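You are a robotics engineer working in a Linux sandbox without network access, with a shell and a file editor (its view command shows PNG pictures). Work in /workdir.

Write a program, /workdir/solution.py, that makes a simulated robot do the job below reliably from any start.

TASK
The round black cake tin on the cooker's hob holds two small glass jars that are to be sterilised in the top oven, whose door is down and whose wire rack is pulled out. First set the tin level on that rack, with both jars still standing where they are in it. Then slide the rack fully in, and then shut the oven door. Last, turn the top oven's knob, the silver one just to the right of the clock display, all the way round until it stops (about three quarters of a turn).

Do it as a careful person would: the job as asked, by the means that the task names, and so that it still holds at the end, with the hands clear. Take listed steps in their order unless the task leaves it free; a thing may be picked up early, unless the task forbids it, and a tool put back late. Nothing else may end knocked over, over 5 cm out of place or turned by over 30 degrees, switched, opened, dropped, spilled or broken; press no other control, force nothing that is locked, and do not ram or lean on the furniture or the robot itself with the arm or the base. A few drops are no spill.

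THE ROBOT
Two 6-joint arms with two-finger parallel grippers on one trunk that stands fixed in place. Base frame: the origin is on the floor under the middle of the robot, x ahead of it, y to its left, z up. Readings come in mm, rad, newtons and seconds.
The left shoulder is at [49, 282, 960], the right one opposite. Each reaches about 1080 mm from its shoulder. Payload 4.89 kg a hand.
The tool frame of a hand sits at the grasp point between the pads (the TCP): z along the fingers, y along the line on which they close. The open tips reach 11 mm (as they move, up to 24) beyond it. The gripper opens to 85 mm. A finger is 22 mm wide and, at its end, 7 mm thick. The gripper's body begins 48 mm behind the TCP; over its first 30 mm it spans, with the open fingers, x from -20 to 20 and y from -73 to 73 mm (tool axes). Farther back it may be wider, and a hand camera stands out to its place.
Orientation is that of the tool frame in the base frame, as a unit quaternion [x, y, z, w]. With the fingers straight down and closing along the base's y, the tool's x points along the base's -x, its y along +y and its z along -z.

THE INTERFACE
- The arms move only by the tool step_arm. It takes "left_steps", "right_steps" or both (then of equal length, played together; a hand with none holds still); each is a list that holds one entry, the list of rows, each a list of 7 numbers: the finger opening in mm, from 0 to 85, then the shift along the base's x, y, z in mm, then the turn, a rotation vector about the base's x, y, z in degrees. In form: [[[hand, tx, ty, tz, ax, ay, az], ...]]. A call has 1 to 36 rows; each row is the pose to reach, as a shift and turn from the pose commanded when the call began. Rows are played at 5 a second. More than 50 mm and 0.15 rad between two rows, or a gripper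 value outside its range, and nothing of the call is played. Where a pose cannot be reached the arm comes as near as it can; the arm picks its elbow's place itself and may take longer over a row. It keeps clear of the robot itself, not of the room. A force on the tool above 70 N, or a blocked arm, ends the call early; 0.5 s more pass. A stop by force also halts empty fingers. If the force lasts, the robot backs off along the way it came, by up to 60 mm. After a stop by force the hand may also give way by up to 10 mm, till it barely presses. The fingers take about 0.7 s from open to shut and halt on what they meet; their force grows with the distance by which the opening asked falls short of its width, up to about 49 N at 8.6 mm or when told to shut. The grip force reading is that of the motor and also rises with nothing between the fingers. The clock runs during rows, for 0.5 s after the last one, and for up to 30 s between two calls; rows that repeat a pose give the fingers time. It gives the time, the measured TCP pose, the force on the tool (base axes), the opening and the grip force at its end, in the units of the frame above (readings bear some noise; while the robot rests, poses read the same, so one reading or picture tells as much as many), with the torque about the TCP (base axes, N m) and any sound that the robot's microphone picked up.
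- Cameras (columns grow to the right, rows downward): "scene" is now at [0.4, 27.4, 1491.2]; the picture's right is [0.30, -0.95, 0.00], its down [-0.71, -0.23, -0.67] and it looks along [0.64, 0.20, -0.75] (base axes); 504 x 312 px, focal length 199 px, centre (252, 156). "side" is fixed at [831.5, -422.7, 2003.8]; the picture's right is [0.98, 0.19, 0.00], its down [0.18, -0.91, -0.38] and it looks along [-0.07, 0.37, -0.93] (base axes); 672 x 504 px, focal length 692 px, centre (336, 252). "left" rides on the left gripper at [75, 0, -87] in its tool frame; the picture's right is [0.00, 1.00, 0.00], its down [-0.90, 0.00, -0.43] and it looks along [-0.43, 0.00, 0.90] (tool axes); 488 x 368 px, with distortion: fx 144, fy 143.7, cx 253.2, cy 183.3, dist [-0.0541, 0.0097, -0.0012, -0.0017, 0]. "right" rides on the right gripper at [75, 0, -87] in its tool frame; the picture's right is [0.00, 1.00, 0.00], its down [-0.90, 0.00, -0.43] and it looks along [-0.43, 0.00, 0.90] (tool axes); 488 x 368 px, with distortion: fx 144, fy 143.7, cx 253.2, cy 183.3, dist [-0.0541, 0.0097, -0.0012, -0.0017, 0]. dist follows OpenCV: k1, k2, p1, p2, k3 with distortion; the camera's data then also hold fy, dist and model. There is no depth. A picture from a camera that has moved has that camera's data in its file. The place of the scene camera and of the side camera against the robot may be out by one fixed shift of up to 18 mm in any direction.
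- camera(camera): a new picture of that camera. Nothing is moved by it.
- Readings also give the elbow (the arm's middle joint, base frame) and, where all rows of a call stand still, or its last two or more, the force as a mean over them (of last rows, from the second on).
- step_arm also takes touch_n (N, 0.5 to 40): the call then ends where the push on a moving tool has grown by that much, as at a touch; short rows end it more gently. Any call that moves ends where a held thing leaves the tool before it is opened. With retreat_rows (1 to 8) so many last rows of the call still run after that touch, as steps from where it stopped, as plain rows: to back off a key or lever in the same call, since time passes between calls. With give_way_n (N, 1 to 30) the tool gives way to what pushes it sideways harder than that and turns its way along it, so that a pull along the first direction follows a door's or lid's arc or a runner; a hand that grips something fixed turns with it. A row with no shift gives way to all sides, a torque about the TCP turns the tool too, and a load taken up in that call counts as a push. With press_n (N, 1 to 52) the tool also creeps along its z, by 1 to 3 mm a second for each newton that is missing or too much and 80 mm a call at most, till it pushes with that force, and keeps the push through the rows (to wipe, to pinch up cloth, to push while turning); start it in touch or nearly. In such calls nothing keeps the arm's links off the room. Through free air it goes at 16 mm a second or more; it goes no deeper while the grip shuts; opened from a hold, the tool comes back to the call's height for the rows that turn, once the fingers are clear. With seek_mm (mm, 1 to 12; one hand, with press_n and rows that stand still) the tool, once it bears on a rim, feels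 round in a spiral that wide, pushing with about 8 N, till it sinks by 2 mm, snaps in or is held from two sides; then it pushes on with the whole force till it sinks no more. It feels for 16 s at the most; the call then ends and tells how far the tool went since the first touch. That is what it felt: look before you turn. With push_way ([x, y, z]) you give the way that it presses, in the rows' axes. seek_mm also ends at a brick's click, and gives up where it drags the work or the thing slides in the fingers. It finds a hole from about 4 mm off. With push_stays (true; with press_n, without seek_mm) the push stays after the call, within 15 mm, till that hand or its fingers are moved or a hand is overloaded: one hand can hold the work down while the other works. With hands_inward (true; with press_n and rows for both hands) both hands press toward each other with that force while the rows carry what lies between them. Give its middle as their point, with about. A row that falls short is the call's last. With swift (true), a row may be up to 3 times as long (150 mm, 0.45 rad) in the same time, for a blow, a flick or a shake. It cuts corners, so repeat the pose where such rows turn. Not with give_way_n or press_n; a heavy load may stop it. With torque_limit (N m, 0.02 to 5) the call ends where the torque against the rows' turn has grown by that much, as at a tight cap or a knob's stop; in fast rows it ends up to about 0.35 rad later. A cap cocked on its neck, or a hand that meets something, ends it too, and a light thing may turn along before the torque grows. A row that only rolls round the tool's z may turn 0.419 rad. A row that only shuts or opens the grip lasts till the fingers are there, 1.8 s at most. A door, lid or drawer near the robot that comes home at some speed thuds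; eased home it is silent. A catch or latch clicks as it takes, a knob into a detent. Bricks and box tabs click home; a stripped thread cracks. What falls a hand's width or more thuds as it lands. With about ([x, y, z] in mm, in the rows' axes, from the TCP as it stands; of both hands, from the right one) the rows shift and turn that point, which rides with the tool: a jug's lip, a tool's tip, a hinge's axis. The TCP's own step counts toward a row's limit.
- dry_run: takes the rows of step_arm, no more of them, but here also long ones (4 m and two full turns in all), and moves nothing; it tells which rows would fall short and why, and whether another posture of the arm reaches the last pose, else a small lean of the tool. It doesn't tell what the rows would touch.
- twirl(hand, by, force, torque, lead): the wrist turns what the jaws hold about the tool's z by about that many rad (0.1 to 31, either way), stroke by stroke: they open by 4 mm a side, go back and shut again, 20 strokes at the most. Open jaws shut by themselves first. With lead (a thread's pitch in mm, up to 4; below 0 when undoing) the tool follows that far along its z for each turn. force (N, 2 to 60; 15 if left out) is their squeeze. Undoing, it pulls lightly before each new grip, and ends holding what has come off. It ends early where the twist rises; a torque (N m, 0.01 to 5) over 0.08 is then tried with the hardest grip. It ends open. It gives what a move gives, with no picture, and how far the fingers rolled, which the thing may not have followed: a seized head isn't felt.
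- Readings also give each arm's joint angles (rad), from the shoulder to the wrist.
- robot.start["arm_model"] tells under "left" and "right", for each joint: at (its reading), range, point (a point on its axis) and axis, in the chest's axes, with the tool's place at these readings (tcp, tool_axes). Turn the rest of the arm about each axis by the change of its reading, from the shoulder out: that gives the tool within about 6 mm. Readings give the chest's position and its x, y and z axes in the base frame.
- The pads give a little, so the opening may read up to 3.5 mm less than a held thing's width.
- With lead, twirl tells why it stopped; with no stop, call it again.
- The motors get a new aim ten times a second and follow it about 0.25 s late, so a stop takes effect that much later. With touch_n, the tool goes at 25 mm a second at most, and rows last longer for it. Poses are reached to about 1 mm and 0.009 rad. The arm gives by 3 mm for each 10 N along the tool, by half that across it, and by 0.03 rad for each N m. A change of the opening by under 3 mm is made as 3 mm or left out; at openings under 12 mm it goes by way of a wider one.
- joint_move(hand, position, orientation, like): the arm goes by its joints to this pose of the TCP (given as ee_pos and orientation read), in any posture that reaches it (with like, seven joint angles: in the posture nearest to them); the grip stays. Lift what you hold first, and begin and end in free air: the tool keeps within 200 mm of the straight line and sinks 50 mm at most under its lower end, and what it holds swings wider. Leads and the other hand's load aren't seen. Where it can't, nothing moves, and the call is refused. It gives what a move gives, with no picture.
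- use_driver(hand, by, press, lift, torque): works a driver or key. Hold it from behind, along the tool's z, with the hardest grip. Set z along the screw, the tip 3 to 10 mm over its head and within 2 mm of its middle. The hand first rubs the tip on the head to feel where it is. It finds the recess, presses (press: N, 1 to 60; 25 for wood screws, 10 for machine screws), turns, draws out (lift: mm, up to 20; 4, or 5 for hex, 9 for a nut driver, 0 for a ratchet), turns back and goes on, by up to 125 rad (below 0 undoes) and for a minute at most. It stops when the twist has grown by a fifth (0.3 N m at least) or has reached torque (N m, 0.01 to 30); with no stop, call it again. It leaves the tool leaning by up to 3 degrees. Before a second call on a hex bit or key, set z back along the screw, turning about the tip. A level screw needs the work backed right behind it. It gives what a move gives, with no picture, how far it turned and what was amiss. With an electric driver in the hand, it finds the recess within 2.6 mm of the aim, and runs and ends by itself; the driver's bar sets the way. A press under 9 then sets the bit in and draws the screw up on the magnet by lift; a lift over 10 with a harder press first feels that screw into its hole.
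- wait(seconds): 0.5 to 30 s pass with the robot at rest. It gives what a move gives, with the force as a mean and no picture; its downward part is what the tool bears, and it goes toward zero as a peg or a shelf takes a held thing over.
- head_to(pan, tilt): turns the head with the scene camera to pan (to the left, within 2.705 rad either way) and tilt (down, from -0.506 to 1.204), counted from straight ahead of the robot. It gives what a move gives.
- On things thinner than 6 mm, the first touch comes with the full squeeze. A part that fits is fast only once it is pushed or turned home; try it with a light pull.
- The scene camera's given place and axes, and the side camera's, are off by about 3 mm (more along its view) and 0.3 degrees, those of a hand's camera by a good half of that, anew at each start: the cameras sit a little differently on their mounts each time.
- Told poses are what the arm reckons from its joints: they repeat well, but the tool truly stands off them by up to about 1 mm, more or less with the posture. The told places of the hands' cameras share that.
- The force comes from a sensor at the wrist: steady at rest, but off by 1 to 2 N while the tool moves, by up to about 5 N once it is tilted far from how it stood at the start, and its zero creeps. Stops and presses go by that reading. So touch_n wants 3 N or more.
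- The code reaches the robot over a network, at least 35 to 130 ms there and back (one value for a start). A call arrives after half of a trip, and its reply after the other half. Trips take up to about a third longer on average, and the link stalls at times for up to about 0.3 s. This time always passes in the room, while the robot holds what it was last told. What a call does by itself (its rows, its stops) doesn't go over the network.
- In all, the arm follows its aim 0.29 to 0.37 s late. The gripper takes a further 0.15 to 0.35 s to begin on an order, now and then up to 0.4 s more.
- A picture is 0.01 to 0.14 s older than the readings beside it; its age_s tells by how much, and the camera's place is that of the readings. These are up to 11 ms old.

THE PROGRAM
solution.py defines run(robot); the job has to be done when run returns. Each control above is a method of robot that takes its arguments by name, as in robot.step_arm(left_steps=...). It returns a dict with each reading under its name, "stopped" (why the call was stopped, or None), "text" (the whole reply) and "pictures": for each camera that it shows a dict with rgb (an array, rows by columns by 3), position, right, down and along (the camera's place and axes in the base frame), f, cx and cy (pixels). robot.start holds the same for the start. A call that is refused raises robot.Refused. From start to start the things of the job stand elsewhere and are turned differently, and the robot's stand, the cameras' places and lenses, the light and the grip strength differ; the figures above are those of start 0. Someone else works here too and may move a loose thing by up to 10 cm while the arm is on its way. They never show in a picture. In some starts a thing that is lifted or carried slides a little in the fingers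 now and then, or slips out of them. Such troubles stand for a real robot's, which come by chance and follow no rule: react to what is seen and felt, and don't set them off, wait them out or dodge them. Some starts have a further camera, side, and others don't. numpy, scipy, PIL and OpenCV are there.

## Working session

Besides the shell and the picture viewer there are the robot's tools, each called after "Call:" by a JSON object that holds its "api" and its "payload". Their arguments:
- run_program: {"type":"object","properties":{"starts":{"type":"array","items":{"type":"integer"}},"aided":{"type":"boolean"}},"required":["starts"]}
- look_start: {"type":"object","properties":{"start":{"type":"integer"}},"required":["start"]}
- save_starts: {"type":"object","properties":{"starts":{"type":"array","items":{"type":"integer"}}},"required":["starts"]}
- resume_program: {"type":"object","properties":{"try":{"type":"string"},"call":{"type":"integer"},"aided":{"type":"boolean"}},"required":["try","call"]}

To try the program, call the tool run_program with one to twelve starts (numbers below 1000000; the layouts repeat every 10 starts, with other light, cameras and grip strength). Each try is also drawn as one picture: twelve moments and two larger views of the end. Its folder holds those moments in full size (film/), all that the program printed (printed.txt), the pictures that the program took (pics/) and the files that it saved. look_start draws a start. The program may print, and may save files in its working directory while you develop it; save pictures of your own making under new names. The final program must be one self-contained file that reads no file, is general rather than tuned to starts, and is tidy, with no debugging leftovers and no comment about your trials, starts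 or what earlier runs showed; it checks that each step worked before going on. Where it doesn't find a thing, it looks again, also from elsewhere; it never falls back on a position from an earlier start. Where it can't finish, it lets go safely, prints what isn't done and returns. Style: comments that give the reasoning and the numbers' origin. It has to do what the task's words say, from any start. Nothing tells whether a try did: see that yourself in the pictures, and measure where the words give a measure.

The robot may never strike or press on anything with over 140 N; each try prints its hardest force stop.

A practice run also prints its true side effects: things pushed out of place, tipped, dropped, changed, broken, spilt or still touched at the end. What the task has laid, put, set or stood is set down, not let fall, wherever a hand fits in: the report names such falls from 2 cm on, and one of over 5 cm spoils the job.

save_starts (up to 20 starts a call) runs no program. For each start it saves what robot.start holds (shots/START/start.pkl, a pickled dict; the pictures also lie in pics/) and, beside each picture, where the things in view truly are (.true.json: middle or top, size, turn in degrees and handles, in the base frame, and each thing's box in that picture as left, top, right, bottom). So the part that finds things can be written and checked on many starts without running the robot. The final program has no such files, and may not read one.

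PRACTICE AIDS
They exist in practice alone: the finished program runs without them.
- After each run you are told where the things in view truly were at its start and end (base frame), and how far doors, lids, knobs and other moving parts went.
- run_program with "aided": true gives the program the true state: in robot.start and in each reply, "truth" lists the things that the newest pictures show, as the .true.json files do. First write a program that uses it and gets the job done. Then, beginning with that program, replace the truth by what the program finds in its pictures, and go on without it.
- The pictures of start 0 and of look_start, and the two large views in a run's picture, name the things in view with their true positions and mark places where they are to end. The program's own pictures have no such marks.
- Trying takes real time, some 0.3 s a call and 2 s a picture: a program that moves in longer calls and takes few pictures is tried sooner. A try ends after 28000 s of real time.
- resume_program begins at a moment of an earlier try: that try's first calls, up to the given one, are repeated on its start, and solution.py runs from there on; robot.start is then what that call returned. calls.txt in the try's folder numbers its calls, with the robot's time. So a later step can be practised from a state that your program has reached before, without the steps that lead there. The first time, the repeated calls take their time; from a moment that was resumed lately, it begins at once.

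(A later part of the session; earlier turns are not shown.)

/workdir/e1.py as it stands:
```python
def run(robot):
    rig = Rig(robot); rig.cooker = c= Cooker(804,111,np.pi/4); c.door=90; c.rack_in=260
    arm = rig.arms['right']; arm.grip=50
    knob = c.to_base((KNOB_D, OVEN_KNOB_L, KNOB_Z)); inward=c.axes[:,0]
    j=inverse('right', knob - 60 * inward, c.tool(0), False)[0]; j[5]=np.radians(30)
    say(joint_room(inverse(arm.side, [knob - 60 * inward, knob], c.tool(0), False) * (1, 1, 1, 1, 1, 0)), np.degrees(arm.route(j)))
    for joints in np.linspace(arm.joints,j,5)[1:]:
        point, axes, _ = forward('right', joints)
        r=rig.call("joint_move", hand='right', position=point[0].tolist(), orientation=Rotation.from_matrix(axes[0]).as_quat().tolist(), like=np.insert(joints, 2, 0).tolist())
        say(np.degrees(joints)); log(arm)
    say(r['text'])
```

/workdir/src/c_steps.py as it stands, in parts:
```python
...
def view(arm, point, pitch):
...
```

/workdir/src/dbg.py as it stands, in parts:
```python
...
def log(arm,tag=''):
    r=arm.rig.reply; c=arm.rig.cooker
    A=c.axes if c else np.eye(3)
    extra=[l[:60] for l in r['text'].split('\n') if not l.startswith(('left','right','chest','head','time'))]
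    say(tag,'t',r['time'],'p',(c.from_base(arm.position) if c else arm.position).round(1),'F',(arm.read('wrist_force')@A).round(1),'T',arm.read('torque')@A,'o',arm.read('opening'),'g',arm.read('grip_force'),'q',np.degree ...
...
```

```bash
cd /workdir; for s in 11 13 5 9; do echo == $s; grep -E -A1 "^(carry [lr]|lift|down|carry t)" runs/012_start$s/log.txt | grep -v "^--" | sed -e 's/| rack.*knob[^|]*//' | cut -c1-200 | head -14; done
```

```text
== 11
carry right False (np.float64(35.715075564204454), (0, 30, 2), 135, 1, 1, 0, 0)
pre t 25.8 p [  71.1  -20.3 1015.9] F [-0.2  0.1  0.4] T [-0.03 -0.04  0.01] o 25.5 g 0.0 q [-11, 22, 82, 106, 91, -55] 
lift t 34.1 p [ 72.1 -21.9 990.6] F [ 0.   0.1 -5.8] T [ 0.35  0.41 -0.01] o 5.2 g 44.5 q [-11, 23, 85, 109, 91, -55] 
       lifted  tin [144, -88, 982] tilt=1 |  jar [143, -56, 983] tilt=1 |  jar [146, -120, 982] tilt=1
carry t 39.4 p [-235.3   70.2  991.6] F [ 0.4 -0.1 -5.7] T [ 0.39  0.47 -0.01] o 5.2 g 45.1 q [-5, -18, 128, 111, 91, -50] 
       carry  tin [-162, 5, 982] tilt=1 |  jar [-164, 37, 983] tilt=1 |  jar [-160, -27, 983] tilt=1
carry t 44.5 p [-235.8   70.2  676.4] F [ 0.1 -0.5 -5.2] T [0.45 0.44 0.03] o 5.2 g 43.6 q [-4, 35, 146, 183, 92, -50] 
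       carry  tin [-163, 5, 667] tilt=3 |  jar [-165, 38, 667] tilt=3 |  jar [-160, -26, 668] tilt=3
carry t 47.3 p [-120.9   70.6  677.9] F [-0.3  0.  -5.7] T [0.37 0.39 0.03] o 5.2 g 44.3 q [-3, 37, 129, 167, 91, -48] 
       carry  tin [-48, 5, 667] tilt=3 |  jar [-50, 37, 667] tilt=3 |  jar [-46, -27, 668] tilt=3
down t 50.1 p [-120.    70.7  660.1] F [ 0.1  0.3 -3.6] T [0.4  0.1  0.07] o 5.2 g 44.8 q [-3, 41, 129, 171, 92, -48] ['stopped in row 10 (right hand): the force on the tool change']
open t 51.7 p [-120.4   70.7  659.7] F [0.1 0.  0.2] T [0.   0.01 0.  ] o 26.0 g 0.1 q [-3, 41, 128, 170, 91, -48] 
== 13
carry right False (np.float64(39.87819649846493), (0, 30, 2), 225, 1, -1, 0, 0)
pre t 24.2 p [  71.3 -162.2 1016. ] F [0.2 0.2 0.3] T [-0.01  0.01  0.02] o 25.5 g 0.0 q [-31, 28, 74, 102, 88, 14] 
lift t 32.5 p [  72.3 -160.8  990.9] F [-0.1  0.2 -6.1] T [-0.37  0.39  0.  ] o 5.1 g 36.5 q [-31, 29, 76, 105, 88, 14] 
       lifted  tin [145, -95, 982] tilt=1 |  jar [144, -127, 983] tilt=1 |  jar [147, -63, 982] tilt=1
carry t 37.8 p [-235.3  -70.3  991.2] F [ 0.4  0.4 -5.6] T [-0.42  0.45  0.03] o 4.8 g 36.2 q [-44, -16, 126, 110, 88, 1] 
       carry  tin [-162, -6, 981] tilt=3 |  jar [-164, -38, 981] tilt=3 |  jar [-159, 26, 982] tilt=3
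carry t 42.9 p [-235.2  -70.5  677.3] F [-0.1  0.2 -5.2] T [-0.39  0.41  0.  ] o 5.1 g 36.4 q [-44, 34, 144, 179, 88, 1] 
       carry  tin [-162, -6, 667] tilt=3 |  jar [-164, -38, 667] tilt=3 |  jar [-159, 26, 669] tilt=3
carry t 45.5 p [-120.9  -69.7  676.6] F [-0.4  0.3 -5.7] T [-0.4   0.31  0.01] o 4.8 g 35.8 q [-34, 38, 127, 165, 88, 12] 
       carry  tin [-49, -4, 665] tilt=5 |  jar [-50, -36, 664] tilt=5 |  jar [-46, 28, 667] tilt=5
down t 47.9 p [-119.9  -71.3  664.4] F [ 0.1  0.  -4.5] T [-0.36  0.12 -0.01] o 4.8 g 35.7 q [-34, 40, 127, 168, 88, 11] ['stopped in row 8 (right hand): the force on the tool changed']
open t 49.4 p [-120.5  -69.9  664.3] F [0.  0.2 0. ] T [ 0.01 -0.02 -0.01] o 25.8 g 0.1 q [-34, 40, 127, 167, 88, 12] 
== 5
carry right False (np.float64(35.429096111782066), (48, 17, 6), 120, -1, -1, 0, 0)
pre t 25.7 p [  53.1 -113.1 1009. ] F [-0.  -0.4 -0.6] T [ 0.01 -0.13  0.09] o 26.1 g 0.0 q [16, 58, 42, 134, 53, 130] 
lift t 33.8 p [  93.2  -93.6 1002.9] F [-0.4 -0.6 -5.6] T [0.5  0.16 0.08] o 9.3 g 46.4 q [18, 66, 27, 129, 54, 132] 
       lifted  tin [138, -177, 975] tilt=4 |  jar [139, -146, 978] tilt=4 |  jar [136, -209, 974] tilt=4
carry t 39.5 p [-214.5   85.8 1004.3] F [ 0.4 -0.5 -5.6] T [0.49 0.21 0.1 ] o 9.3 g 46.8 q [21, 19, 112, 167, 56, 134] 
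       carry  tin [-170, 2, 976] tilt=4 |  jar [-170, 34, 979] tilt=4 |  jar [-171, -30, 975] tilt=4
carry t 44.6 p [-214.7   86.9  689.9] F [-0.4 -0.4 -5.7] T [0.47 0.14 0.09] o 9.3 g 47.2 q [21, 59, 111, 206, 56, 134] 
       carry  tin [-171, 3, 662] tilt=4 |  jar [-170, 35, 664] tilt=4 |  jar [-172, -29, 660] tilt=4
carry t 47.2 p [-100.2   86.1  690. ] F [-0.6 -0.5 -4. ] T [ 0.25 -0.06  0.01] o 9.6 g 46.6 q [25, 65, 90, 194, 58, 139] 
       carry  tin [-59, 1, 657] tilt=6 |  jar [-57, 33, 659] tilt=6 |  jar [-60, -30, 656] tilt=6
down t 49.4 p [-100.9   85.6  680.8] F [ 0.4 -0.5 -4.4] T [0.22 0.01 0.03] o 9.3 g 46.7 q [25, 66, 90, 197, 59, 138] ['stopped in row 7 (right hand): the force on the tool changed']
open t 50.9 p [-101.    85.6  681.1] F [ 0.   0.  -0.1] T [-0.04 -0.08  0.04] o 25.5 g 0.0 q [25, 66, 90, 197, 59, 139] 
== 9
carry left False (np.float64(30.23175971564182), (30, 27, 2), 120, -1, -1, 0, 0)
pre t 23.6 p [ 110.6  -67.5 1010.9] F [0.8 0.4 0.3] T [-0.03  0.17 -0.06] o 26.0 g 0.1 q [14, 50, 43, 95, 120, -92] 
lift t 31.7 p [137.8 -52.7 992.9] F [ 0.4  0.1 -5.9] T [ 0.52  0.33 -0.05] o 7.6 g 38.8 q [11, 49, 47, 100, 120, -94] 
       lifted  tin [183, -139, 979] tilt=2 |  jar [184, -106, 980] tilt=2 |  jar [182, -170, 978] tilt=2
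carry t 37.4 p [-214.7   85.1  994.6] F [ 0.8 -0.1 -5.5] T [ 0.55  0.41 -0.01] o 7.6 g 38.7 q [34, 19, 93, 103, 119, -68] 
       carry  tin [-169, -1, 980] tilt=2 |  jar [-169, 32, 982] tilt=2 |  jar [-170, -33, 980] tilt=2
carry t 42.3 p [-214.5   87.1  680.3] F [ 0.7  0.3 -5.1] T [ 0.49  0.41 -0.04] o 7.6 g 38.3 q [34, 47, 105, 143, 119, -68] 
       carry  tin [-169, 1, 666] tilt=2 |  jar [-169, 33, 668] tilt=2 |  jar [-170, -31, 666] tilt=2
carry t 44.8 p [-99.8  86.2 680.3] F [ 0.3  0.3 -5.2] T [ 0.45  0.37 -0.07] o 7.6 g 38.6 q [23, 49, 103, 149, 120, -80] 
       carry  tin [-54, -1, 666] tilt=2 |  jar [-54, 33, 668] tilt=2 |  jar [-56, -32, 666] tilt=2
down t 47.8 p [-99.8  85.6 659.4] F [ 0.6 -0.8 -2.9] T [ 0.21  0.21 -0.01] o 7.6 g 39.0 q [23, 51, 103, 153, 120, -81] ['stopped in row 12 (left hand): the force on the tool changed']
open t 49.4 p [-99.9  85.5 659.4] F [ 0.8 -0.4  0.5] T [ 0.08  0.16 -0.01] o 26.0 g 0.2 q [23, 51, 102, 151, 120, -80] 
```

```bash
cd /workdir; mkdir -p old && cp -r src old/src_ctx1 && cat > src/a_core.py <<'EOF'
"""Sets the cake tin on the oven's rack, slides the rack in, shuts the door and turns the oven on.

The head finds the cooker and a hand's camera sharpens that. Every later place follows from the
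cooker's measures and is looked at again from close by before it is touched. For each step, the
arm, the wrist's posture and the way of holding are those that leave the most room.
"""
import itertools

import cv2
import numpy as np
from scipy.ndimage import map_coordinates
from scipy.optimize import minimize
from scipy.spatial.transform import Rotation

UP = np.array([0.0, 0.0, 1.0])

# ---------------------------------------------------------------------------
# The cooker and the tin, as measured on them (mm). The cooker's frame has its
# origin on the floor under the middle of the door's hinge; d points into the
# oven, l to the left, z up. The rack's measures hold while it is pulled out.
# ---------------------------------------------------------------------------
HOB_Z = 911
KNOB_Z, KNOB_D, KNOB_RADIUS = 842, -28, 15.5        # of the knobs' flat faces
KNOB_LS = (245, 175, 105, 35, -175, -245)           # the clock fills the gap after the fourth
OVEN_KNOB_L = KNOB_LS[4]
KNOB_TURN = 280                                     # degrees from off to the stop, clockwise
HINGE_Z, DOOR_LENGTH, DOOR_HALF_WIDTH = 552, 234, 281
DOOR_FACE = 11                                      # from the hinge's plane to the door's outer face
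WIRE_Z, RACK_Z = 607, 610                           # the middle and the top of the rack's wires
RACK_FRONT_D, RACK_HALF_WIDTH, RACK_TRAVEL = -206, 235, 260
HANDLE_D = -234                                     # the wire loop at the rack's front, 160 mm wide
TIN_RADIUS, TIN_HEIGHT = 104.5, 75                  # over its rolled rim


class Failed(Exception):
    """A step could not be done; the message says why."""


def unit(v):
    return np.asarray(v, float) / np.linalg.norm(v)


def turn(axis, degrees):
    return Rotation.from_rotvec(unit(axis) * degrees, degrees=True).as_matrix()


def heading(degrees):
    return turn(UP, degrees)[:, 0]


def grid(*ranges):
    return np.stack(np.meshgrid(*ranges), -1).reshape(-1, len(ranges))


def polyline(points, step):
    """Points along a chain of straight lines, at most step apart."""
    points = np.asarray(points, float)
    legs = [np.linspace(a, b, int(np.linalg.norm(b - a) / step) + 1, endpoint=False)
            for a, b in zip(points[:-1], points[1:])]
    return np.vstack(legs + [points[-1]])


class Cooker:
    """Where the cooker stands (x, y, yaw in rad), and how its moving parts stand."""

    def __init__(self, x, y, yaw):
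        self.origin, self.yaw, self.axes = np.array([x, y, 0.0]), yaw, turn(UP, np.degrees(yaw))
        self.inward = self.axes[:, 0]
        self.door = 2.0         # degrees above level: 2 is down, 90 is shut
        self.rack_in = 0.0      # mm that the rack has been pushed in

    @property
    def pose(self):
        return np.append(self.origin[:2], self.yaw)

    def to_base(self, points):
        return np.asarray(points, float) @ self.axes.T + self.origin

    def from_base(self, points):
        return (np.asarray(points, float) - self.origin) @ self.axes

    def tool(self, pitch, yaw=0, roll=0):
        """Tool axes that face the cooker, pitch degrees below level; at roll 0 the camera is underneath."""
        return self.axes @ turn(UP, yaw) @ turn([0, 1, 0], 90 + pitch) @ turn(UP, roll)


# ---------------------------------------------------------------------------
# Kinematics. The lengths and ranges are those of robot.start["arm_model"],
# turned back to zero readings; the left arm is the right one's mirror image.
# The joints are pan, lift, elbow, pitch, bend and roll. A wrist with a
# negative bend is called flipped: that is the second way to the same pose.
# ---------------------------------------------------------------------------
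SHOULDER = np.array([60.0, -420.0, 960.0])
UPPER_ARM, FOREARM, WRIST_SIDE, WRIST_LINK, HAND = 425, 392, 134, 100, 242
LIMITS = np.radians([[-170, 170], [-95, 112], [2, 164], [-66, 273], [-170, 170], [-175, 175]])
MIRROR = {"right": np.ones(3), "left": np.array([1.0, -1.0, 1.0])}


def inverse(side, points, axes, flipped):
    """Joint angles for tool poses; NaN where out of reach."""
    points = np.atleast_2d(points) * MIRROR[side]
    axes = np.broadcast_to(axes, (len(points), 3, 3))
    x, z = axes[:, :, 0] * MIRROR[side], axes[:, :, 2] * MIRROR[side]
    wrist = points - HAND * z - SHOULDER
    with np.errstate(invalid="ignore", divide="ignore"):
        pan = np.arctan2(wrist[:, 1], wrist[:, 0]) - np.arcsin(WRIST_SIDE / np.hypot(*wrist[:, :2].T))
        out = np.stack([np.cos(pan), np.sin(pan), 0 * pan], 1)
        across = np.cross(UP, out)
        bend = np.arccos((z * across).sum(1)) * (-1 if flipped else 1)
        link = np.cross(z, across) / np.sin(bend)[:, None]
        end = wrist - WRIST_LINK * link
        reach, rise = (end * out).sum(1), end[:, 2]
        elbow = np.arccos((reach ** 2 + rise ** 2 - UPPER_ARM ** 2 - FOREARM ** 2) / (2 * UPPER_ARM * FOREARM))
        lift = np.arctan2(reach, rise) - np.arctan2(FOREARM * np.sin(elbow), UPPER_ARM + FOREARM * np.cos(elbow))
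        pitch = lift + elbow + np.arctan2(link[:, 2], (link * out).sum(1))
        middle = LIMITS[3].mean()
        pitch = (pitch - middle + np.pi) % (2 * np.pi) + middle - np.pi
        roll = np.arctan2((np.cross(x, link) * z).sum(1), -(link * x).sum(1))
    return np.stack([pan, lift, elbow, pitch, bend, roll], 1)


def forward(side, joints):
    """Tool poses for joint angles, and balls (middles, radii by part) that fill the arm's shape."""
    pan, lift, elbow, pitch, bend, roll = np.atleast_2d(joints).T[:, :, None]
    out = np.hstack([np.cos(pan), np.sin(pan), 0 * pan])
    across = np.cross(UP, out)
    knee = SHOULDER + UPPER_ARM * (np.sin(lift) * out + np.cos(lift) * UP)
    end = knee + FOREARM * (np.sin(lift + elbow) * out + np.cos(lift + elbow) * UP)
    link = np.cos(pitch - lift - elbow) * out + np.sin(pitch - lift - elbow) * UP
    z = np.cos(bend) * across - np.sin(bend) * np.cross(link, across)
    x = -np.cos(roll) * link - np.sin(roll) * np.cross(z, link)
    root, knee, end, across, link, x, z = (v * MIRROR[side] for v in (SHOULDER + 0 * z, knee, end, across, link, x, z))
    y = np.cross(z, x)
    wrist = end + WRIST_SIDE * across + WRIST_LINK * link
    tcp = wrist + HAND * z

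    def tube(a, b, count, radius):
        return [(a + (b - a) * t, radius) for t in np.linspace(0, 1, count)]

    # The links' thickness is measured on the robot; the hand's is from the gripper's and camera's data.
    parts = {
        "root": [(root, 62), (root - 100 * UP, 70)],
        "upper": tube(root + 138 * across, knee + 138 * across, 8, 56) + tube(knee, knee + 70 * across, 2, 58),
        "fore": tube(knee + 7 * across, end + 7 * across, 9, 43)[1:],
        "wrist": (tube(end - 15 * across, end + 70 * across, 2, 43) + tube(wrist - 115 * link, wrist - 50 * link, 2, 42)
                  + tube(wrist - 20 * z, wrist + 65 * z, 3, 43)),
        "hand": (tube(tcp - 135 * z, tcp - 95 * z, 2, 42) + tube(tcp - 60 * z - 50 * y, tcp - 60 * z + 50 * y, 3, 22)
                 + [(tcp + 75 * x - 92 * z, 30)]),
        "fingers": tube(tcp - 40 * y, tcp + 40 * y, 3, 20),
    }
    balls = {name: (np.stack([c for c, _ in part], 1), np.array([r for _, r in part], float))
             for name, part in parts.items()}
    return tcp, np.stack([x, y, z], 2), balls


def box_distance(points, low, high):
    outside = np.maximum(np.array(low) - points, points - np.array(high))
    return np.linalg.norm(np.maximum(outside, 0), axis=-1) + np.minimum(outside.max(-1), 0)


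def gather(balls, names):
    return np.concatenate([balls[n][0] for n in names], 1), np.concatenate([balls[n][1] for n in names])


def gap_between(one, other):
    (a, ra), (b, rb) = one, other
    return (np.linalg.norm(a[:, :, None] - b[:, None], axis=-1) - ra[:, None] - rb).min((1, 2))


def joint_room(joints):
    """Degrees left to the nearest joint stop, stretched elbow or straight wrist along a tool path."""
    if np.isnan(joints).any() or np.abs(np.diff(joints, axis=0)).max(initial=0) > 1:
        return -np.inf      # out of reach, or a joint would have to jump round to the other end of its range
    stops = np.minimum(joints - LIMITS[:, 0], LIMITS[:, 1] - joints).min()
    return np.degrees(min(stops, joints[:, 2].min() - 0.15, np.abs(joints[:, 4]).min() - 0.2))


def wrist_ahead(joints):
    """Whether the wrist stays well ahead of the pan axis; over it, a tool pose would not settle the pan."""
    _, lift, elbow, pitch = joints.T[:4]
    reach = UPPER_ARM * np.sin(lift) + FOREARM * np.sin(lift + elbow) + WRIST_LINK * np.cos(pitch - lift - elbow)
    return (reach > 100).all()


class Arm:
    """One arm: its readings, its clearance from the room, and its moves."""

    def __init__(self, rig, side):
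        self.rig, self.side = rig, side
        self.grip = 85.0

    def read(self, name):
        return np.array(self.rig.reply[f"{self.side}_{name}"], float)

    @property
    def position(self):
        return self.read("ee_pos")

    @property
    def axes(self):
        return Rotation.from_quat(self.read("orientation")).as_matrix()

    @property
    def joints(self):
        return np.delete(self.read("joint angles"), 2)      # the third reading is no joint on this arm

    @property
    def flipped(self):
        return self.joints[4] < 0

    @property
    def other(self):
        return self.rig.arms["left" if self.side == "right" else "right"]

    def parked(self, bend=90):
        """Drawn back and turned outward, with the hand above worktop height and out of the head's view."""
        return np.radians([-25, -20, 110, 103, -bend if self.flipped else bend, 0])

    def clearance(self, joints, beside, working=False, door=None, rack_in=None):
        """For each posture, the least gap (mm) to the kitchen and the robot, whose other arm stands at beside.

        Working fingers may touch things. A hand that is only on its way also keeps out of all the
        space where the tin can stand, since somebody may have moved it.
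        """
        cooker = self.rig.cooker
        balls = forward(self.side, joints)[2]
        middles, radii = gather(balls, ["upper", "fore", "wrist", "hand"] + ([] if working else ["fingers"]))
        gaps = [box_distance(middles, (-200, -540, 760), (165, 540, 800)),      # the plate under the arms
                box_distance(middles, (-90, -90, 0), (90, 90, 1560))]           # the trunk and the head
        if cooker is None:
            gaps.append(box_distance(middles, (300, -3000, 0), (3000, 3000, HOB_Z + TIN_HEIGHT)))
        else:
            p = cooker.from_base(middles)
            rack_in = cooker.rack_in if rack_in is None else rack_in
            load = 0 if working else TIN_HEIGHT
            gaps += [box_distance(p, low, high) for low, high in (
                ((-12, -300, 790), (700, 300, HOB_Z + load)),                   # control panel and hob
                ((-32, -263, 825), (0, 263, 860)),                              # knobs
                ((0, -300, 0), (700, 300, 560)),                                # lower oven
                ((-35, 300, 0), (700, 3000, HOB_Z)),                            # cupboards with their handles
                ((-35, -3000, 0), (700, -300, HOB_Z)),
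                ((0, 245, 0), (700, 300, HOB_Z)),                               # the oven's side walls
                ((0, -300, 0), (700, -245, HOB_Z)),
                ((180, 420, 0), (700, 3000, 1250)),                             # things kept on the worktop
                ((-3000, -3000, 0), (-1100, -150, 2200)),                       # fridge and tall cupboard opposite
                ((HANDLE_D - 4 + rack_in, -240, 600), (450, 240, RACK_Z)),      # rack
                ((RACK_FRONT_D + rack_in, -240, 600), (450, 240, RACK_Z + load)))]
            angle = np.radians(np.reshape(cooker.door if door is None else door, (-1, 1)))
            d, up = p[..., 0], p[..., 2] - HINGE_Z
            on_door = np.stack([up * np.sin(angle) - d * np.cos(angle), p[..., 1],
                                d * np.sin(angle) + up * np.cos(angle)], -1)
            gaps += [box_distance(on_door, (0, -DOOR_HALF_WIDTH, -12), (DOOR_LENGTH, DOOR_HALF_WIDTH, 12)),
                     box_distance(on_door, (184, -250, -55), (204, 250, 0))]    # the door's handle
        others = forward(self.other.side, beside)[2]
        return np.min([(np.min(gaps, 0) - radii).min(1),
                       gap_between(gather(balls, ["root", "upper"]), gather(balls, ["wrist", "hand", "fingers"])),
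                       gap_between(balls["fore"], gather(balls, ["hand", "fingers"])),
                       gap_between((middles, radii), gather(others, others))], 0)

    def rate(self, poses, flipped, **state):
        """How roomy a tool path is: its least gap in mm, with a degree of joint room counted as 2 mm."""
        joints = inverse(self.side, *zip(*poses), flipped)
        room = 2 * joint_room(joints)
        return min(room, self.clearance(joints, self.other.parked(), **state).min()) if room > 0 else -np.inf

    def play(self, rows, **options):
        """Plays rows of shift and turn; returns why it stopped early, or None.

        The last row is repeated, so that the arm comes to rest and the force is read as a mean.
        """
        rows = [[float(v) for v in (self.grip, *row)] for row in [*rows, rows[-1]]]
        return self.rig.call("step_arm", **{f"{self.side}_steps": [rows]}, **options)["stopped"]

    def follow(self, poses, **options):
        """Plays one row for each pose (point, axes), in calls of up to 35."""
        for first in range(0, len(poses), 35):
            here, held = self.position, self.axes
            stopped = self.play([[*(point - here), *Rotation.from_matrix(axes @ held.T).as_rotvec(degrees=True)]
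                                 for point, axes in poses[first:first + 35]], **options)
            if stopped:
                return stopped
        return None

    def move(self, point, axes=None, step=15, ease=False, **options):
        """A straight move, step mm a row; with ease it speeds up and slows down gradually."""
        here, held = self.position, self.axes
        twist = Rotation.from_matrix((held if axes is None else axes) @ held.T).as_rotvec()
        count = max(np.linalg.norm(point - here) / step, np.linalg.norm(twist) / 0.12)
        shares = np.linspace(0, 1, int(count * (np.pi / 2 if ease else 1)) + 2)[1:]
        if ease:
            shares = (1 - np.cos(np.pi * shares)) / 2
        return self.follow([(here + s * (point - here), Rotation.from_rotvec(s * twist).as_matrix() @ held)
                            for s in shares], **options)

    def back_off(self, distance):
        self.move(self.position - distance * self.axes[:, 2], step=10)

    def roll(self, degrees, step, **options):
        """Turns the tool about its own z, clockwise as it looks, step degrees a row."""
        angles = np.linspace(0, degrees, int(np.ceil(abs(degrees) / step)) + 1)[1:]
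        return self.play([[0, 0, 0, *(angle * self.axes[:, 2])] for angle in angles], **options)

    def set_grip(self, opening):
        """Returns the opening at which the fingers came to rest."""
        if opening != self.grip:
            self.grip = opening
            self.play([np.zeros(6)])
        return float(self.read("opening"))

    def route(self, goal):
        """Postures that lead to the goal through free air: straight in joint space, or else by two
        trees of random postures that grow from both ends till they meet, with the corners then cut."""
        start, beside = self.joints, self.other.joints
        ends = self.clearance(np.array([start, goal]), beside)

        def free(a, b):
            path = polyline([a, b], 0.04)
            # 45 mm are kept, for the arm's lag rounds off corners; less only near an end that has less.
            need = np.minimum(45, np.minimum(ends[0] - 3 + 40 * np.abs(path - start).max(1),
                                             ends[1] - 3 + 40 * np.abs(path - goal).max(1)))
            return wrist_ahead(path) and all((self.clearance(path[::n], beside) > need[::n]).all() for n in (5, 1))

        def nearest(tree, posture):
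            return min(tree, key=lambda branch: np.linalg.norm(branch[-1] - posture))

        if free(start, goal):
            return [start, goal]
        # The upper arm does not lean far back, where nothing has been seen, and the wrist does not turn over.
        low, high = np.radians([[-100, -35, 20, -55, 20, -165], [60, 100, 155, 260, 155, 165]])
        chance, trees = np.random.default_rng(0), ([[start]], [[goal]])
        for count in range(3000):
            aim = chance.uniform(low, high) * (1, 1, 1, 1, np.sign(goal[4]), 1)
            branch = nearest(trees[count % 2], aim)
            way = aim - branch[-1]
            branch = branch + [branch[-1] + way * min(1, chance.uniform(0.1, 0.8) / np.linalg.norm(way))]
            if free(*branch[-2:]):
                trees[count % 2].append(branch)
                meeting = nearest(trees[1 - count % 2], branch[-1])
                if free(branch[-1], meeting[-1]):
                    break
        else:
            raise Failed(f"the {self.side} arm has no free way to its next place")
        path = polyline(meeting + branch[::-1] if count % 2 else branch + meeting[::-1], 0.1)
        for _ in range(60):
            a, b = np.sort(chance.choice(len(path), 2, replace=False))
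            if free(path[a], path[b]):
                path = np.vstack([path[:a], polyline(path[[a, b]], 0.1), path[b + 1:]])
        return path

    def travel(self, goal):
        """Goes to a posture through free air. It does so by rows, as joint_move does not heed the room."""
        if (goal[4] < 0) != self.flipped:
            self.turn_wrist_over()
        if np.abs(self.joints - goal).max() < 0.01:
            return
        for _ in range(2):
            path = polyline(self.route(goal), 0.005)
            points, axes, _ = forward(self.side, path)
            # A row may take 50 mm and 0.15 rad; at 0.08 rad a call stays under half a turn.
            shares = np.maximum(np.linalg.norm(np.diff(points, axis=0), axis=1) / 40,
                                np.linalg.norm(np.diff(axes, axis=0), axis=(1, 2)) / np.sqrt(2) / 0.08)
            shares = np.maximum(shares, np.abs(np.diff(path, axis=0)).max(1) / 0.12)
            rows = [*np.flatnonzero(np.diff(np.floor(np.cumsum(shares)))) + 1, -1]
            stopped = self.follow(list(zip(points[rows], axes[rows])))
            if stopped:
                raise Failed(f"the {self.side} arm was stopped on its way: {stopped}")
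            if np.abs(self.joints - goal).max() < 0.1:
                return
        raise Failed(f"the {self.side} arm did not get to its place")

    def turn_wrist_over(self):
        """Rows cannot lead through the straight wrist, so joint_move does that bit, in the free air of the
        parking place. With the pitch in the middle of its range, no other posture reaches that pose."""
        self.travel(self.parked(bend=20))
        goal = self.parked(bend=-20)
        point, axes, _ = forward(self.side, goal)
        self.rig.call("joint_move", hand=self.side, position=point[0].tolist(), like=np.insert(goal, 2, 0).tolist(),
                      orientation=Rotation.from_matrix(axes[0]).as_quat().tolist())
        if np.abs(self.joints - goal).max() > 0.1:
            raise Failed(f"the {self.side} wrist did not turn over")

    def go_to_work(self, pose, flipped, opening):
        """Parks the other arm, then travels to a pose with the fingers at that opening."""
        self.other.travel(self.other.parked())
        self.rig.busy = self
        self.set_grip(opening)
        self.travel(inverse(self.side, *pose, flipped)[0])


class Rig:
    """The robot with its newest readings, and the cooker once it has been found."""

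    def __init__(self, robot):
        self.robot, self.reply, self.cooker = robot, robot.start, None
        self.arms = {side: Arm(self, side) for side in ("left", "right")}
        self.busy = self.arms["right"]      # the arm that worked last

    def call(self, control, **arguments):
        try:
            self.reply = getattr(self.robot, control)(**arguments)
        except self.robot.Refused as refusal:
            raise Failed(f"{control} was refused: {refusal}") from refusal
        return self.reply

    def picture(self, camera):
        return self.robot.camera(camera=camera)["pictures"][camera]

    def choose(self, ways, path, **state):
        """The best (arm, flipped, way) for a job, or None. ways lists (cost, way); path(*way) gives its poses.

        The cost of a way, of changing arms and of turning a wrist over is set against the room (mm)
        that is left, of which 30 is plenty and 8 is the least that covers the cameras' errors.
        """
        best, best_score = None, -np.inf
        for cost, way in sorted(ways, key=lambda option: option[0]):
            if 30 - cost <= best_score:
                break
            poses = path(*way)
            for arm, flipped in itertools.product(self.arms.values(), (False, True)):
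                room = arm.rate(poses, flipped, **state)
                score = min(room, 30) - cost - 1 * (arm is not self.busy) - 3 * (flipped != arm.flipped)
                if room > 8 and score > best_score:
                    best, best_score = (arm, flipped, way), score
        return best
EOF
cat > src/b_see.py <<'EOF'


# ---------------------------------------------------------------------------
# Seeing. Known shapes are laid over a picture and shifted till they fit it.
# Each least score lies between what the thing itself scores and what other
# things in the kitchen do.
# ---------------------------------------------------------------------------
def lens(picture):
    # cx and cy count from the picture's corner, half a pixel before the middle of the first pixel.
    matrix = np.array([[picture["f"], 0, picture["cx"] - 0.5],
                       [0, picture.get("fy", picture["f"]), picture["cy"] - 0.5], [0, 0, 1]])
    axes = np.array([picture["right"], picture["down"], picture["along"]], float)
    return matrix, np.array(picture.get("dist", np.zeros(5)), float), axes


def project(picture, points):
    """The column and row at which points (base frame) show; far outside the picture if they do not."""
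    matrix, (k1, k2, p1, p2, k3), axes = lens(picture)
    local = (np.asarray(points, float) - picture["position"]) @ axes.T
    x, y = np.moveaxis(local[..., :2] / np.maximum(local[..., 2:], 1e-3), -1, 0)
    r2 = x * x + y * y
    gain = 1 + r2 * (k1 + r2 * (k2 + r2 * k3))
    bent = np.stack([x * gain + 2 * p1 * x * y + p2 * (r2 + 2 * x * x),
                     y * gain + p1 * (r2 + 2 * y * y) + 2 * p2 * x * y], -1)
    return np.where(((local[..., 2] > 1) & (r2 < 6))[..., None], bent * np.diag(matrix)[:2] + matrix[:2, 2], -1000)


def rays(picture, pixels):
    matrix, distortion, axes = lens(picture)
    flat = cv2.undistortPoints(np.reshape(pixels, (-1, 1, 2)).astype(float), matrix, distortion)[:, 0]
    return flat @ axes[:2] + axes[2]


def sample(image, picture, points):
    """The image's values where the points show; NaN outside it."""
    column, row = np.moveaxis(project(picture, points), -1, 0)
    return map_coordinates(image, [row, column], order=1, cval=np.nan)


def blurred(image, pixels):
    return cv2.GaussianBlur(image, (0, 0), pixels)


def whiteness(picture):
    """Bare metal is bright in all three colours, wood and tiles are not. The logarithm evens out the light."""
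    return np.log(picture["rgb"].min(2).astype(np.float32) + 25)


def climb(score, start, steps):
    """The nearest maximum of a score, and that score; steps gives the size of the first moves."""
    start = np.asarray(start, float)
    result = minimize(lambda v: -score(v), start, method="Nelder-Mead",
                      options=dict(initial_simplex=np.vstack([start, start + np.diag(steps)]), xatol=0.02, fatol=1e-4))
    return result.x, -result.fun


def knob_marks():
    """For each knob: five points on its face, and four on the black panel round it."""
    cross = np.array([(0, 1, 0), (0, -1, 0), (0, 0, 1), (0, 0, -1)])
    middles = np.array([(KNOB_D, l, KNOB_Z) for l in KNOB_LS])[:, None]
    return middles + 10 * np.vstack([cross, (0, 0, 0)]), middles + 27 * cross


def rack_marks():
    """Points on the rack's front bar, handle and side bars, each with two points 9 mm beside the wire."""
    wires = [((RACK_FRONT_D, -215), (RACK_FRONT_D, 215)), ((HANDLE_D, -65), (HANDLE_D, 65))]
    wires += [((RACK_FRONT_D + 20, l), (-30, l)) for l in (RACK_HALF_WIDTH, -RACK_HALF_WIDTH)]
    on, beside = [], []
    for a, b in wires:
        points = polyline([(*a, WIRE_Z), (*b, WIRE_Z)], 14)[:, None]
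        on.append(points)
        beside.append(points + np.outer((9, -9), np.cross(UP, unit(points[-1, 0] - points[0, 0]))))
    return np.vstack(on), np.vstack(beside)


def contrast(image, picture, poses, marks):
    """For each pose (x, y, yaw) of the cooker: by how much its marks are brighter than what is round them."""
    poses = np.atleast_2d(poses)
    turns = Rotation.from_rotvec(np.outer(poses[:, 2], UP)).as_matrix()
    origins = (poses * (1, 1, 0))[:, None, None]
    on, beside = (sample(image, picture, np.einsum("pij,mnj->pmni", turns, m) + origins) for m in marks)
    return np.nan_to_num(on.mean(2) - (beside.mean(2) + beside.max(2)) / 2).mean(1)


def see_cooker(picture):
    """The cooker in a picture of its front, or None.

    Any bright spot at the knobs' height may be a knob. The row of four and two knobs, with the
    clock in the gap, fits in one place only; the rack's wires then sharpen the fit.
    """
    white = whiteness(picture)
    spots = blurred(white, 2) - blurred(white, 5)
    rows, columns = np.nonzero(spots == cv2.dilate(spots, np.ones((5, 5))))
    ways = rays(picture, np.c_[columns, rows][np.argsort(-spots[rows, columns])])
    places = picture["position"] + ways * (KNOB_Z - picture["position"][2]) / np.minimum(ways[:, 2:], -1e-6)
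    poses = []
    for place in places[np.linalg.norm(places - picture["position"], axis=1) < 1700][:120]:
        sight = place - picture["position"]
        for yaw in np.degrees(np.arctan2(sight[1], sight[0])) + np.arange(-76, 77, 2):
            origins = place - np.array([(KNOB_D, l, 0) for l in KNOB_LS[1:4]]) @ turn(UP, -yaw)
            poses += [(x, y, np.radians(yaw)) for x, y, _ in origins]
    if not poses:
        return None
    soft, sharp, knobs, rack = blurred(white, 1.2), blurred(white, 0.6), knob_marks(), rack_marks()

    def fit(p):
        return contrast(soft, picture, p, knobs) + 2 * contrast(sharp, picture, p, rack)

    pose = poses[np.argmax(contrast(soft, picture, poses, knobs))]
    pose, _ = climb(lambda p: contrast(soft, picture, p, knobs)[0], pose, (5, 5, 0.02))
    # The wires are too thin to be climbed to from afar, so a grid of nearby poses comes first.
    near = pose + grid(np.arange(-12, 13, 3), np.arange(-12, 13, 3), np.arange(-3, 4) * 0.008)
    pose, _ = climb(lambda p: fit(p)[0], near[np.argmax(fit(near))], (2, 2, 0.005))
    found = contrast(soft, picture, pose, knobs)[0] > 0.52 and contrast(sharp, picture, pose, rack)[0] > 0.3
    return Cooker(*pose) if found else None


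def see_handle(picture, cooker):
    """The d of the rack's handle, from a hand just in front of it; or None."""
    on, beside = rack_marks()
    # The fingers hide the rows below 190, and the side bars tell nothing about d.
    shown = (np.abs(on[:, 0, 1]) < 200) & (project(picture, cooker.to_base(on[:, 0]))[:, 1] < 190)
    if not shown.any():
        return None
    shifts = np.arange(-14, 14.1, 0.5)      # half the way to the front bar, which looks the same
    scores = contrast(blurred(whiteness(picture), 1.5), picture, cooker.pose + np.outer(shifts, cooker.inward),
                      (on[shown], beside[shown]))
    return HANDLE_D + shifts[np.argmax(scores)] if scores.max() > 0.5 else None


def edge_field(picture, pixels):
    """How the edges run at each pixel, as a complex number of twice their angle and of size up to 1.

    Twice the angle, because the tin is lighter than the hob but darker than the window's glare on it.
    """
    shades = blurred(np.log(picture["rgb"].astype(np.float32) + 20), pixels)
    down, right = np.gradient(shades, axis=(0, 1))
    slope = (right + 1j * down) * pixels
    field = -(slope ** 2).mean(2) / ((np.abs(slope) ** 2).mean(2) + 0.05 ** 2)      # 0.05 is above the grain
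    if "dist" in picture:
        # A hand's own fingers fill the bottom of its picture, in a wedge up to their tips.
        rows, columns = np.indices(field.shape)
        field[rows > np.maximum(188, 165 + 0.62 * np.abs(columns - picture["cx"]))] = np.nan
    return field


def along_edges(field, picture, rings):
    """For each closed ring of points (base frame): how well it follows edges, 0 for not at all, 1 at best."""
    pixels = project(picture, rings) @ (1, 1j)
    ways = np.roll(pixels, -1, -1) - np.roll(pixels, 1, -1)
    found = map_coordinates(field, [pixels.imag, pixels.real], order=1, cval=np.nan)
    agreement = (found * np.exp(-2j * np.angle(ways))).real
    # A ring that mostly does not show must not win on a short arc.
    return np.nansum(agreement, -1) / np.maximum(np.isfinite(agreement).sum(-1), 0.45 * rings.shape[-2])


def see_tin(picture, cooker, near, reach):
    """The middle of the tin's foot (cooker's frame), within reach of near and at its height; or None."""
    circle = np.array([heading(angle) for angle in range(0, 360, 4)])
    # Two edges show: the outside of the rolled rim, and where the roll meets the wall inside.
    outer, inner = TIN_RADIUS * circle + TIN_HEIGHT * UP, 97.5 * circle + (TIN_HEIGHT - 5.5) * UP
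    coarse, fine = edge_field(picture, 1.8), edge_field(picture, 1.0)

    def follows(field, feet, ring):
        return along_edges(field, picture, cooker.to_base(feet[..., None, :] + ring))

    def fit(feet):
        # The height is left a little free, for the camera sits some mm off its told place.
        return (2 * follows(fine, feet, outer) + follows(fine, feet, inner)) / 3 - (feet[..., 2] - near[2]) ** 2 / 2000

    places = near + grid(*[np.arange(-reach, reach + 1, 5)] * 2, [0])
    scores, found = follows(coarse, places, outer), []
    for _ in range(3):
        place = places[np.argmax(scores)]
        scores[np.linalg.norm(places - place, axis=1) < 25] = -1
        close = place + grid(*[np.arange(-12, 13, 2)] * 2, np.arange(-6, 7, 2))
        found.append(climb(fit, close[np.argmax(fit(close))], (1, 1, 1)))
    foot, score = max(found, key=lambda f: f[1])
    return np.append(foot[:2], near[2]) if score > 0.55 else None


def see_knob(picture, cooker):
    """The middle of the oven knob's face (cooker's frame), from a hand in front of it; or None."""
    ring = KNOB_RADIUS * np.array([np.roll(heading(angle), 1) for angle in range(0, 360, 10)])
    middles = (KNOB_D, OVEN_KNOB_L, KNOB_Z) + grid([0], *[np.arange(-15, 15.1, 0.25)] * 2)
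    scores = along_edges(edge_field(picture, 0.9), picture, cooker.to_base(middles[:, None] + ring))
    return middles[np.argmax(scores)] if scores.max() > 0.65 else None
EOF
```

```text
(no output)
```

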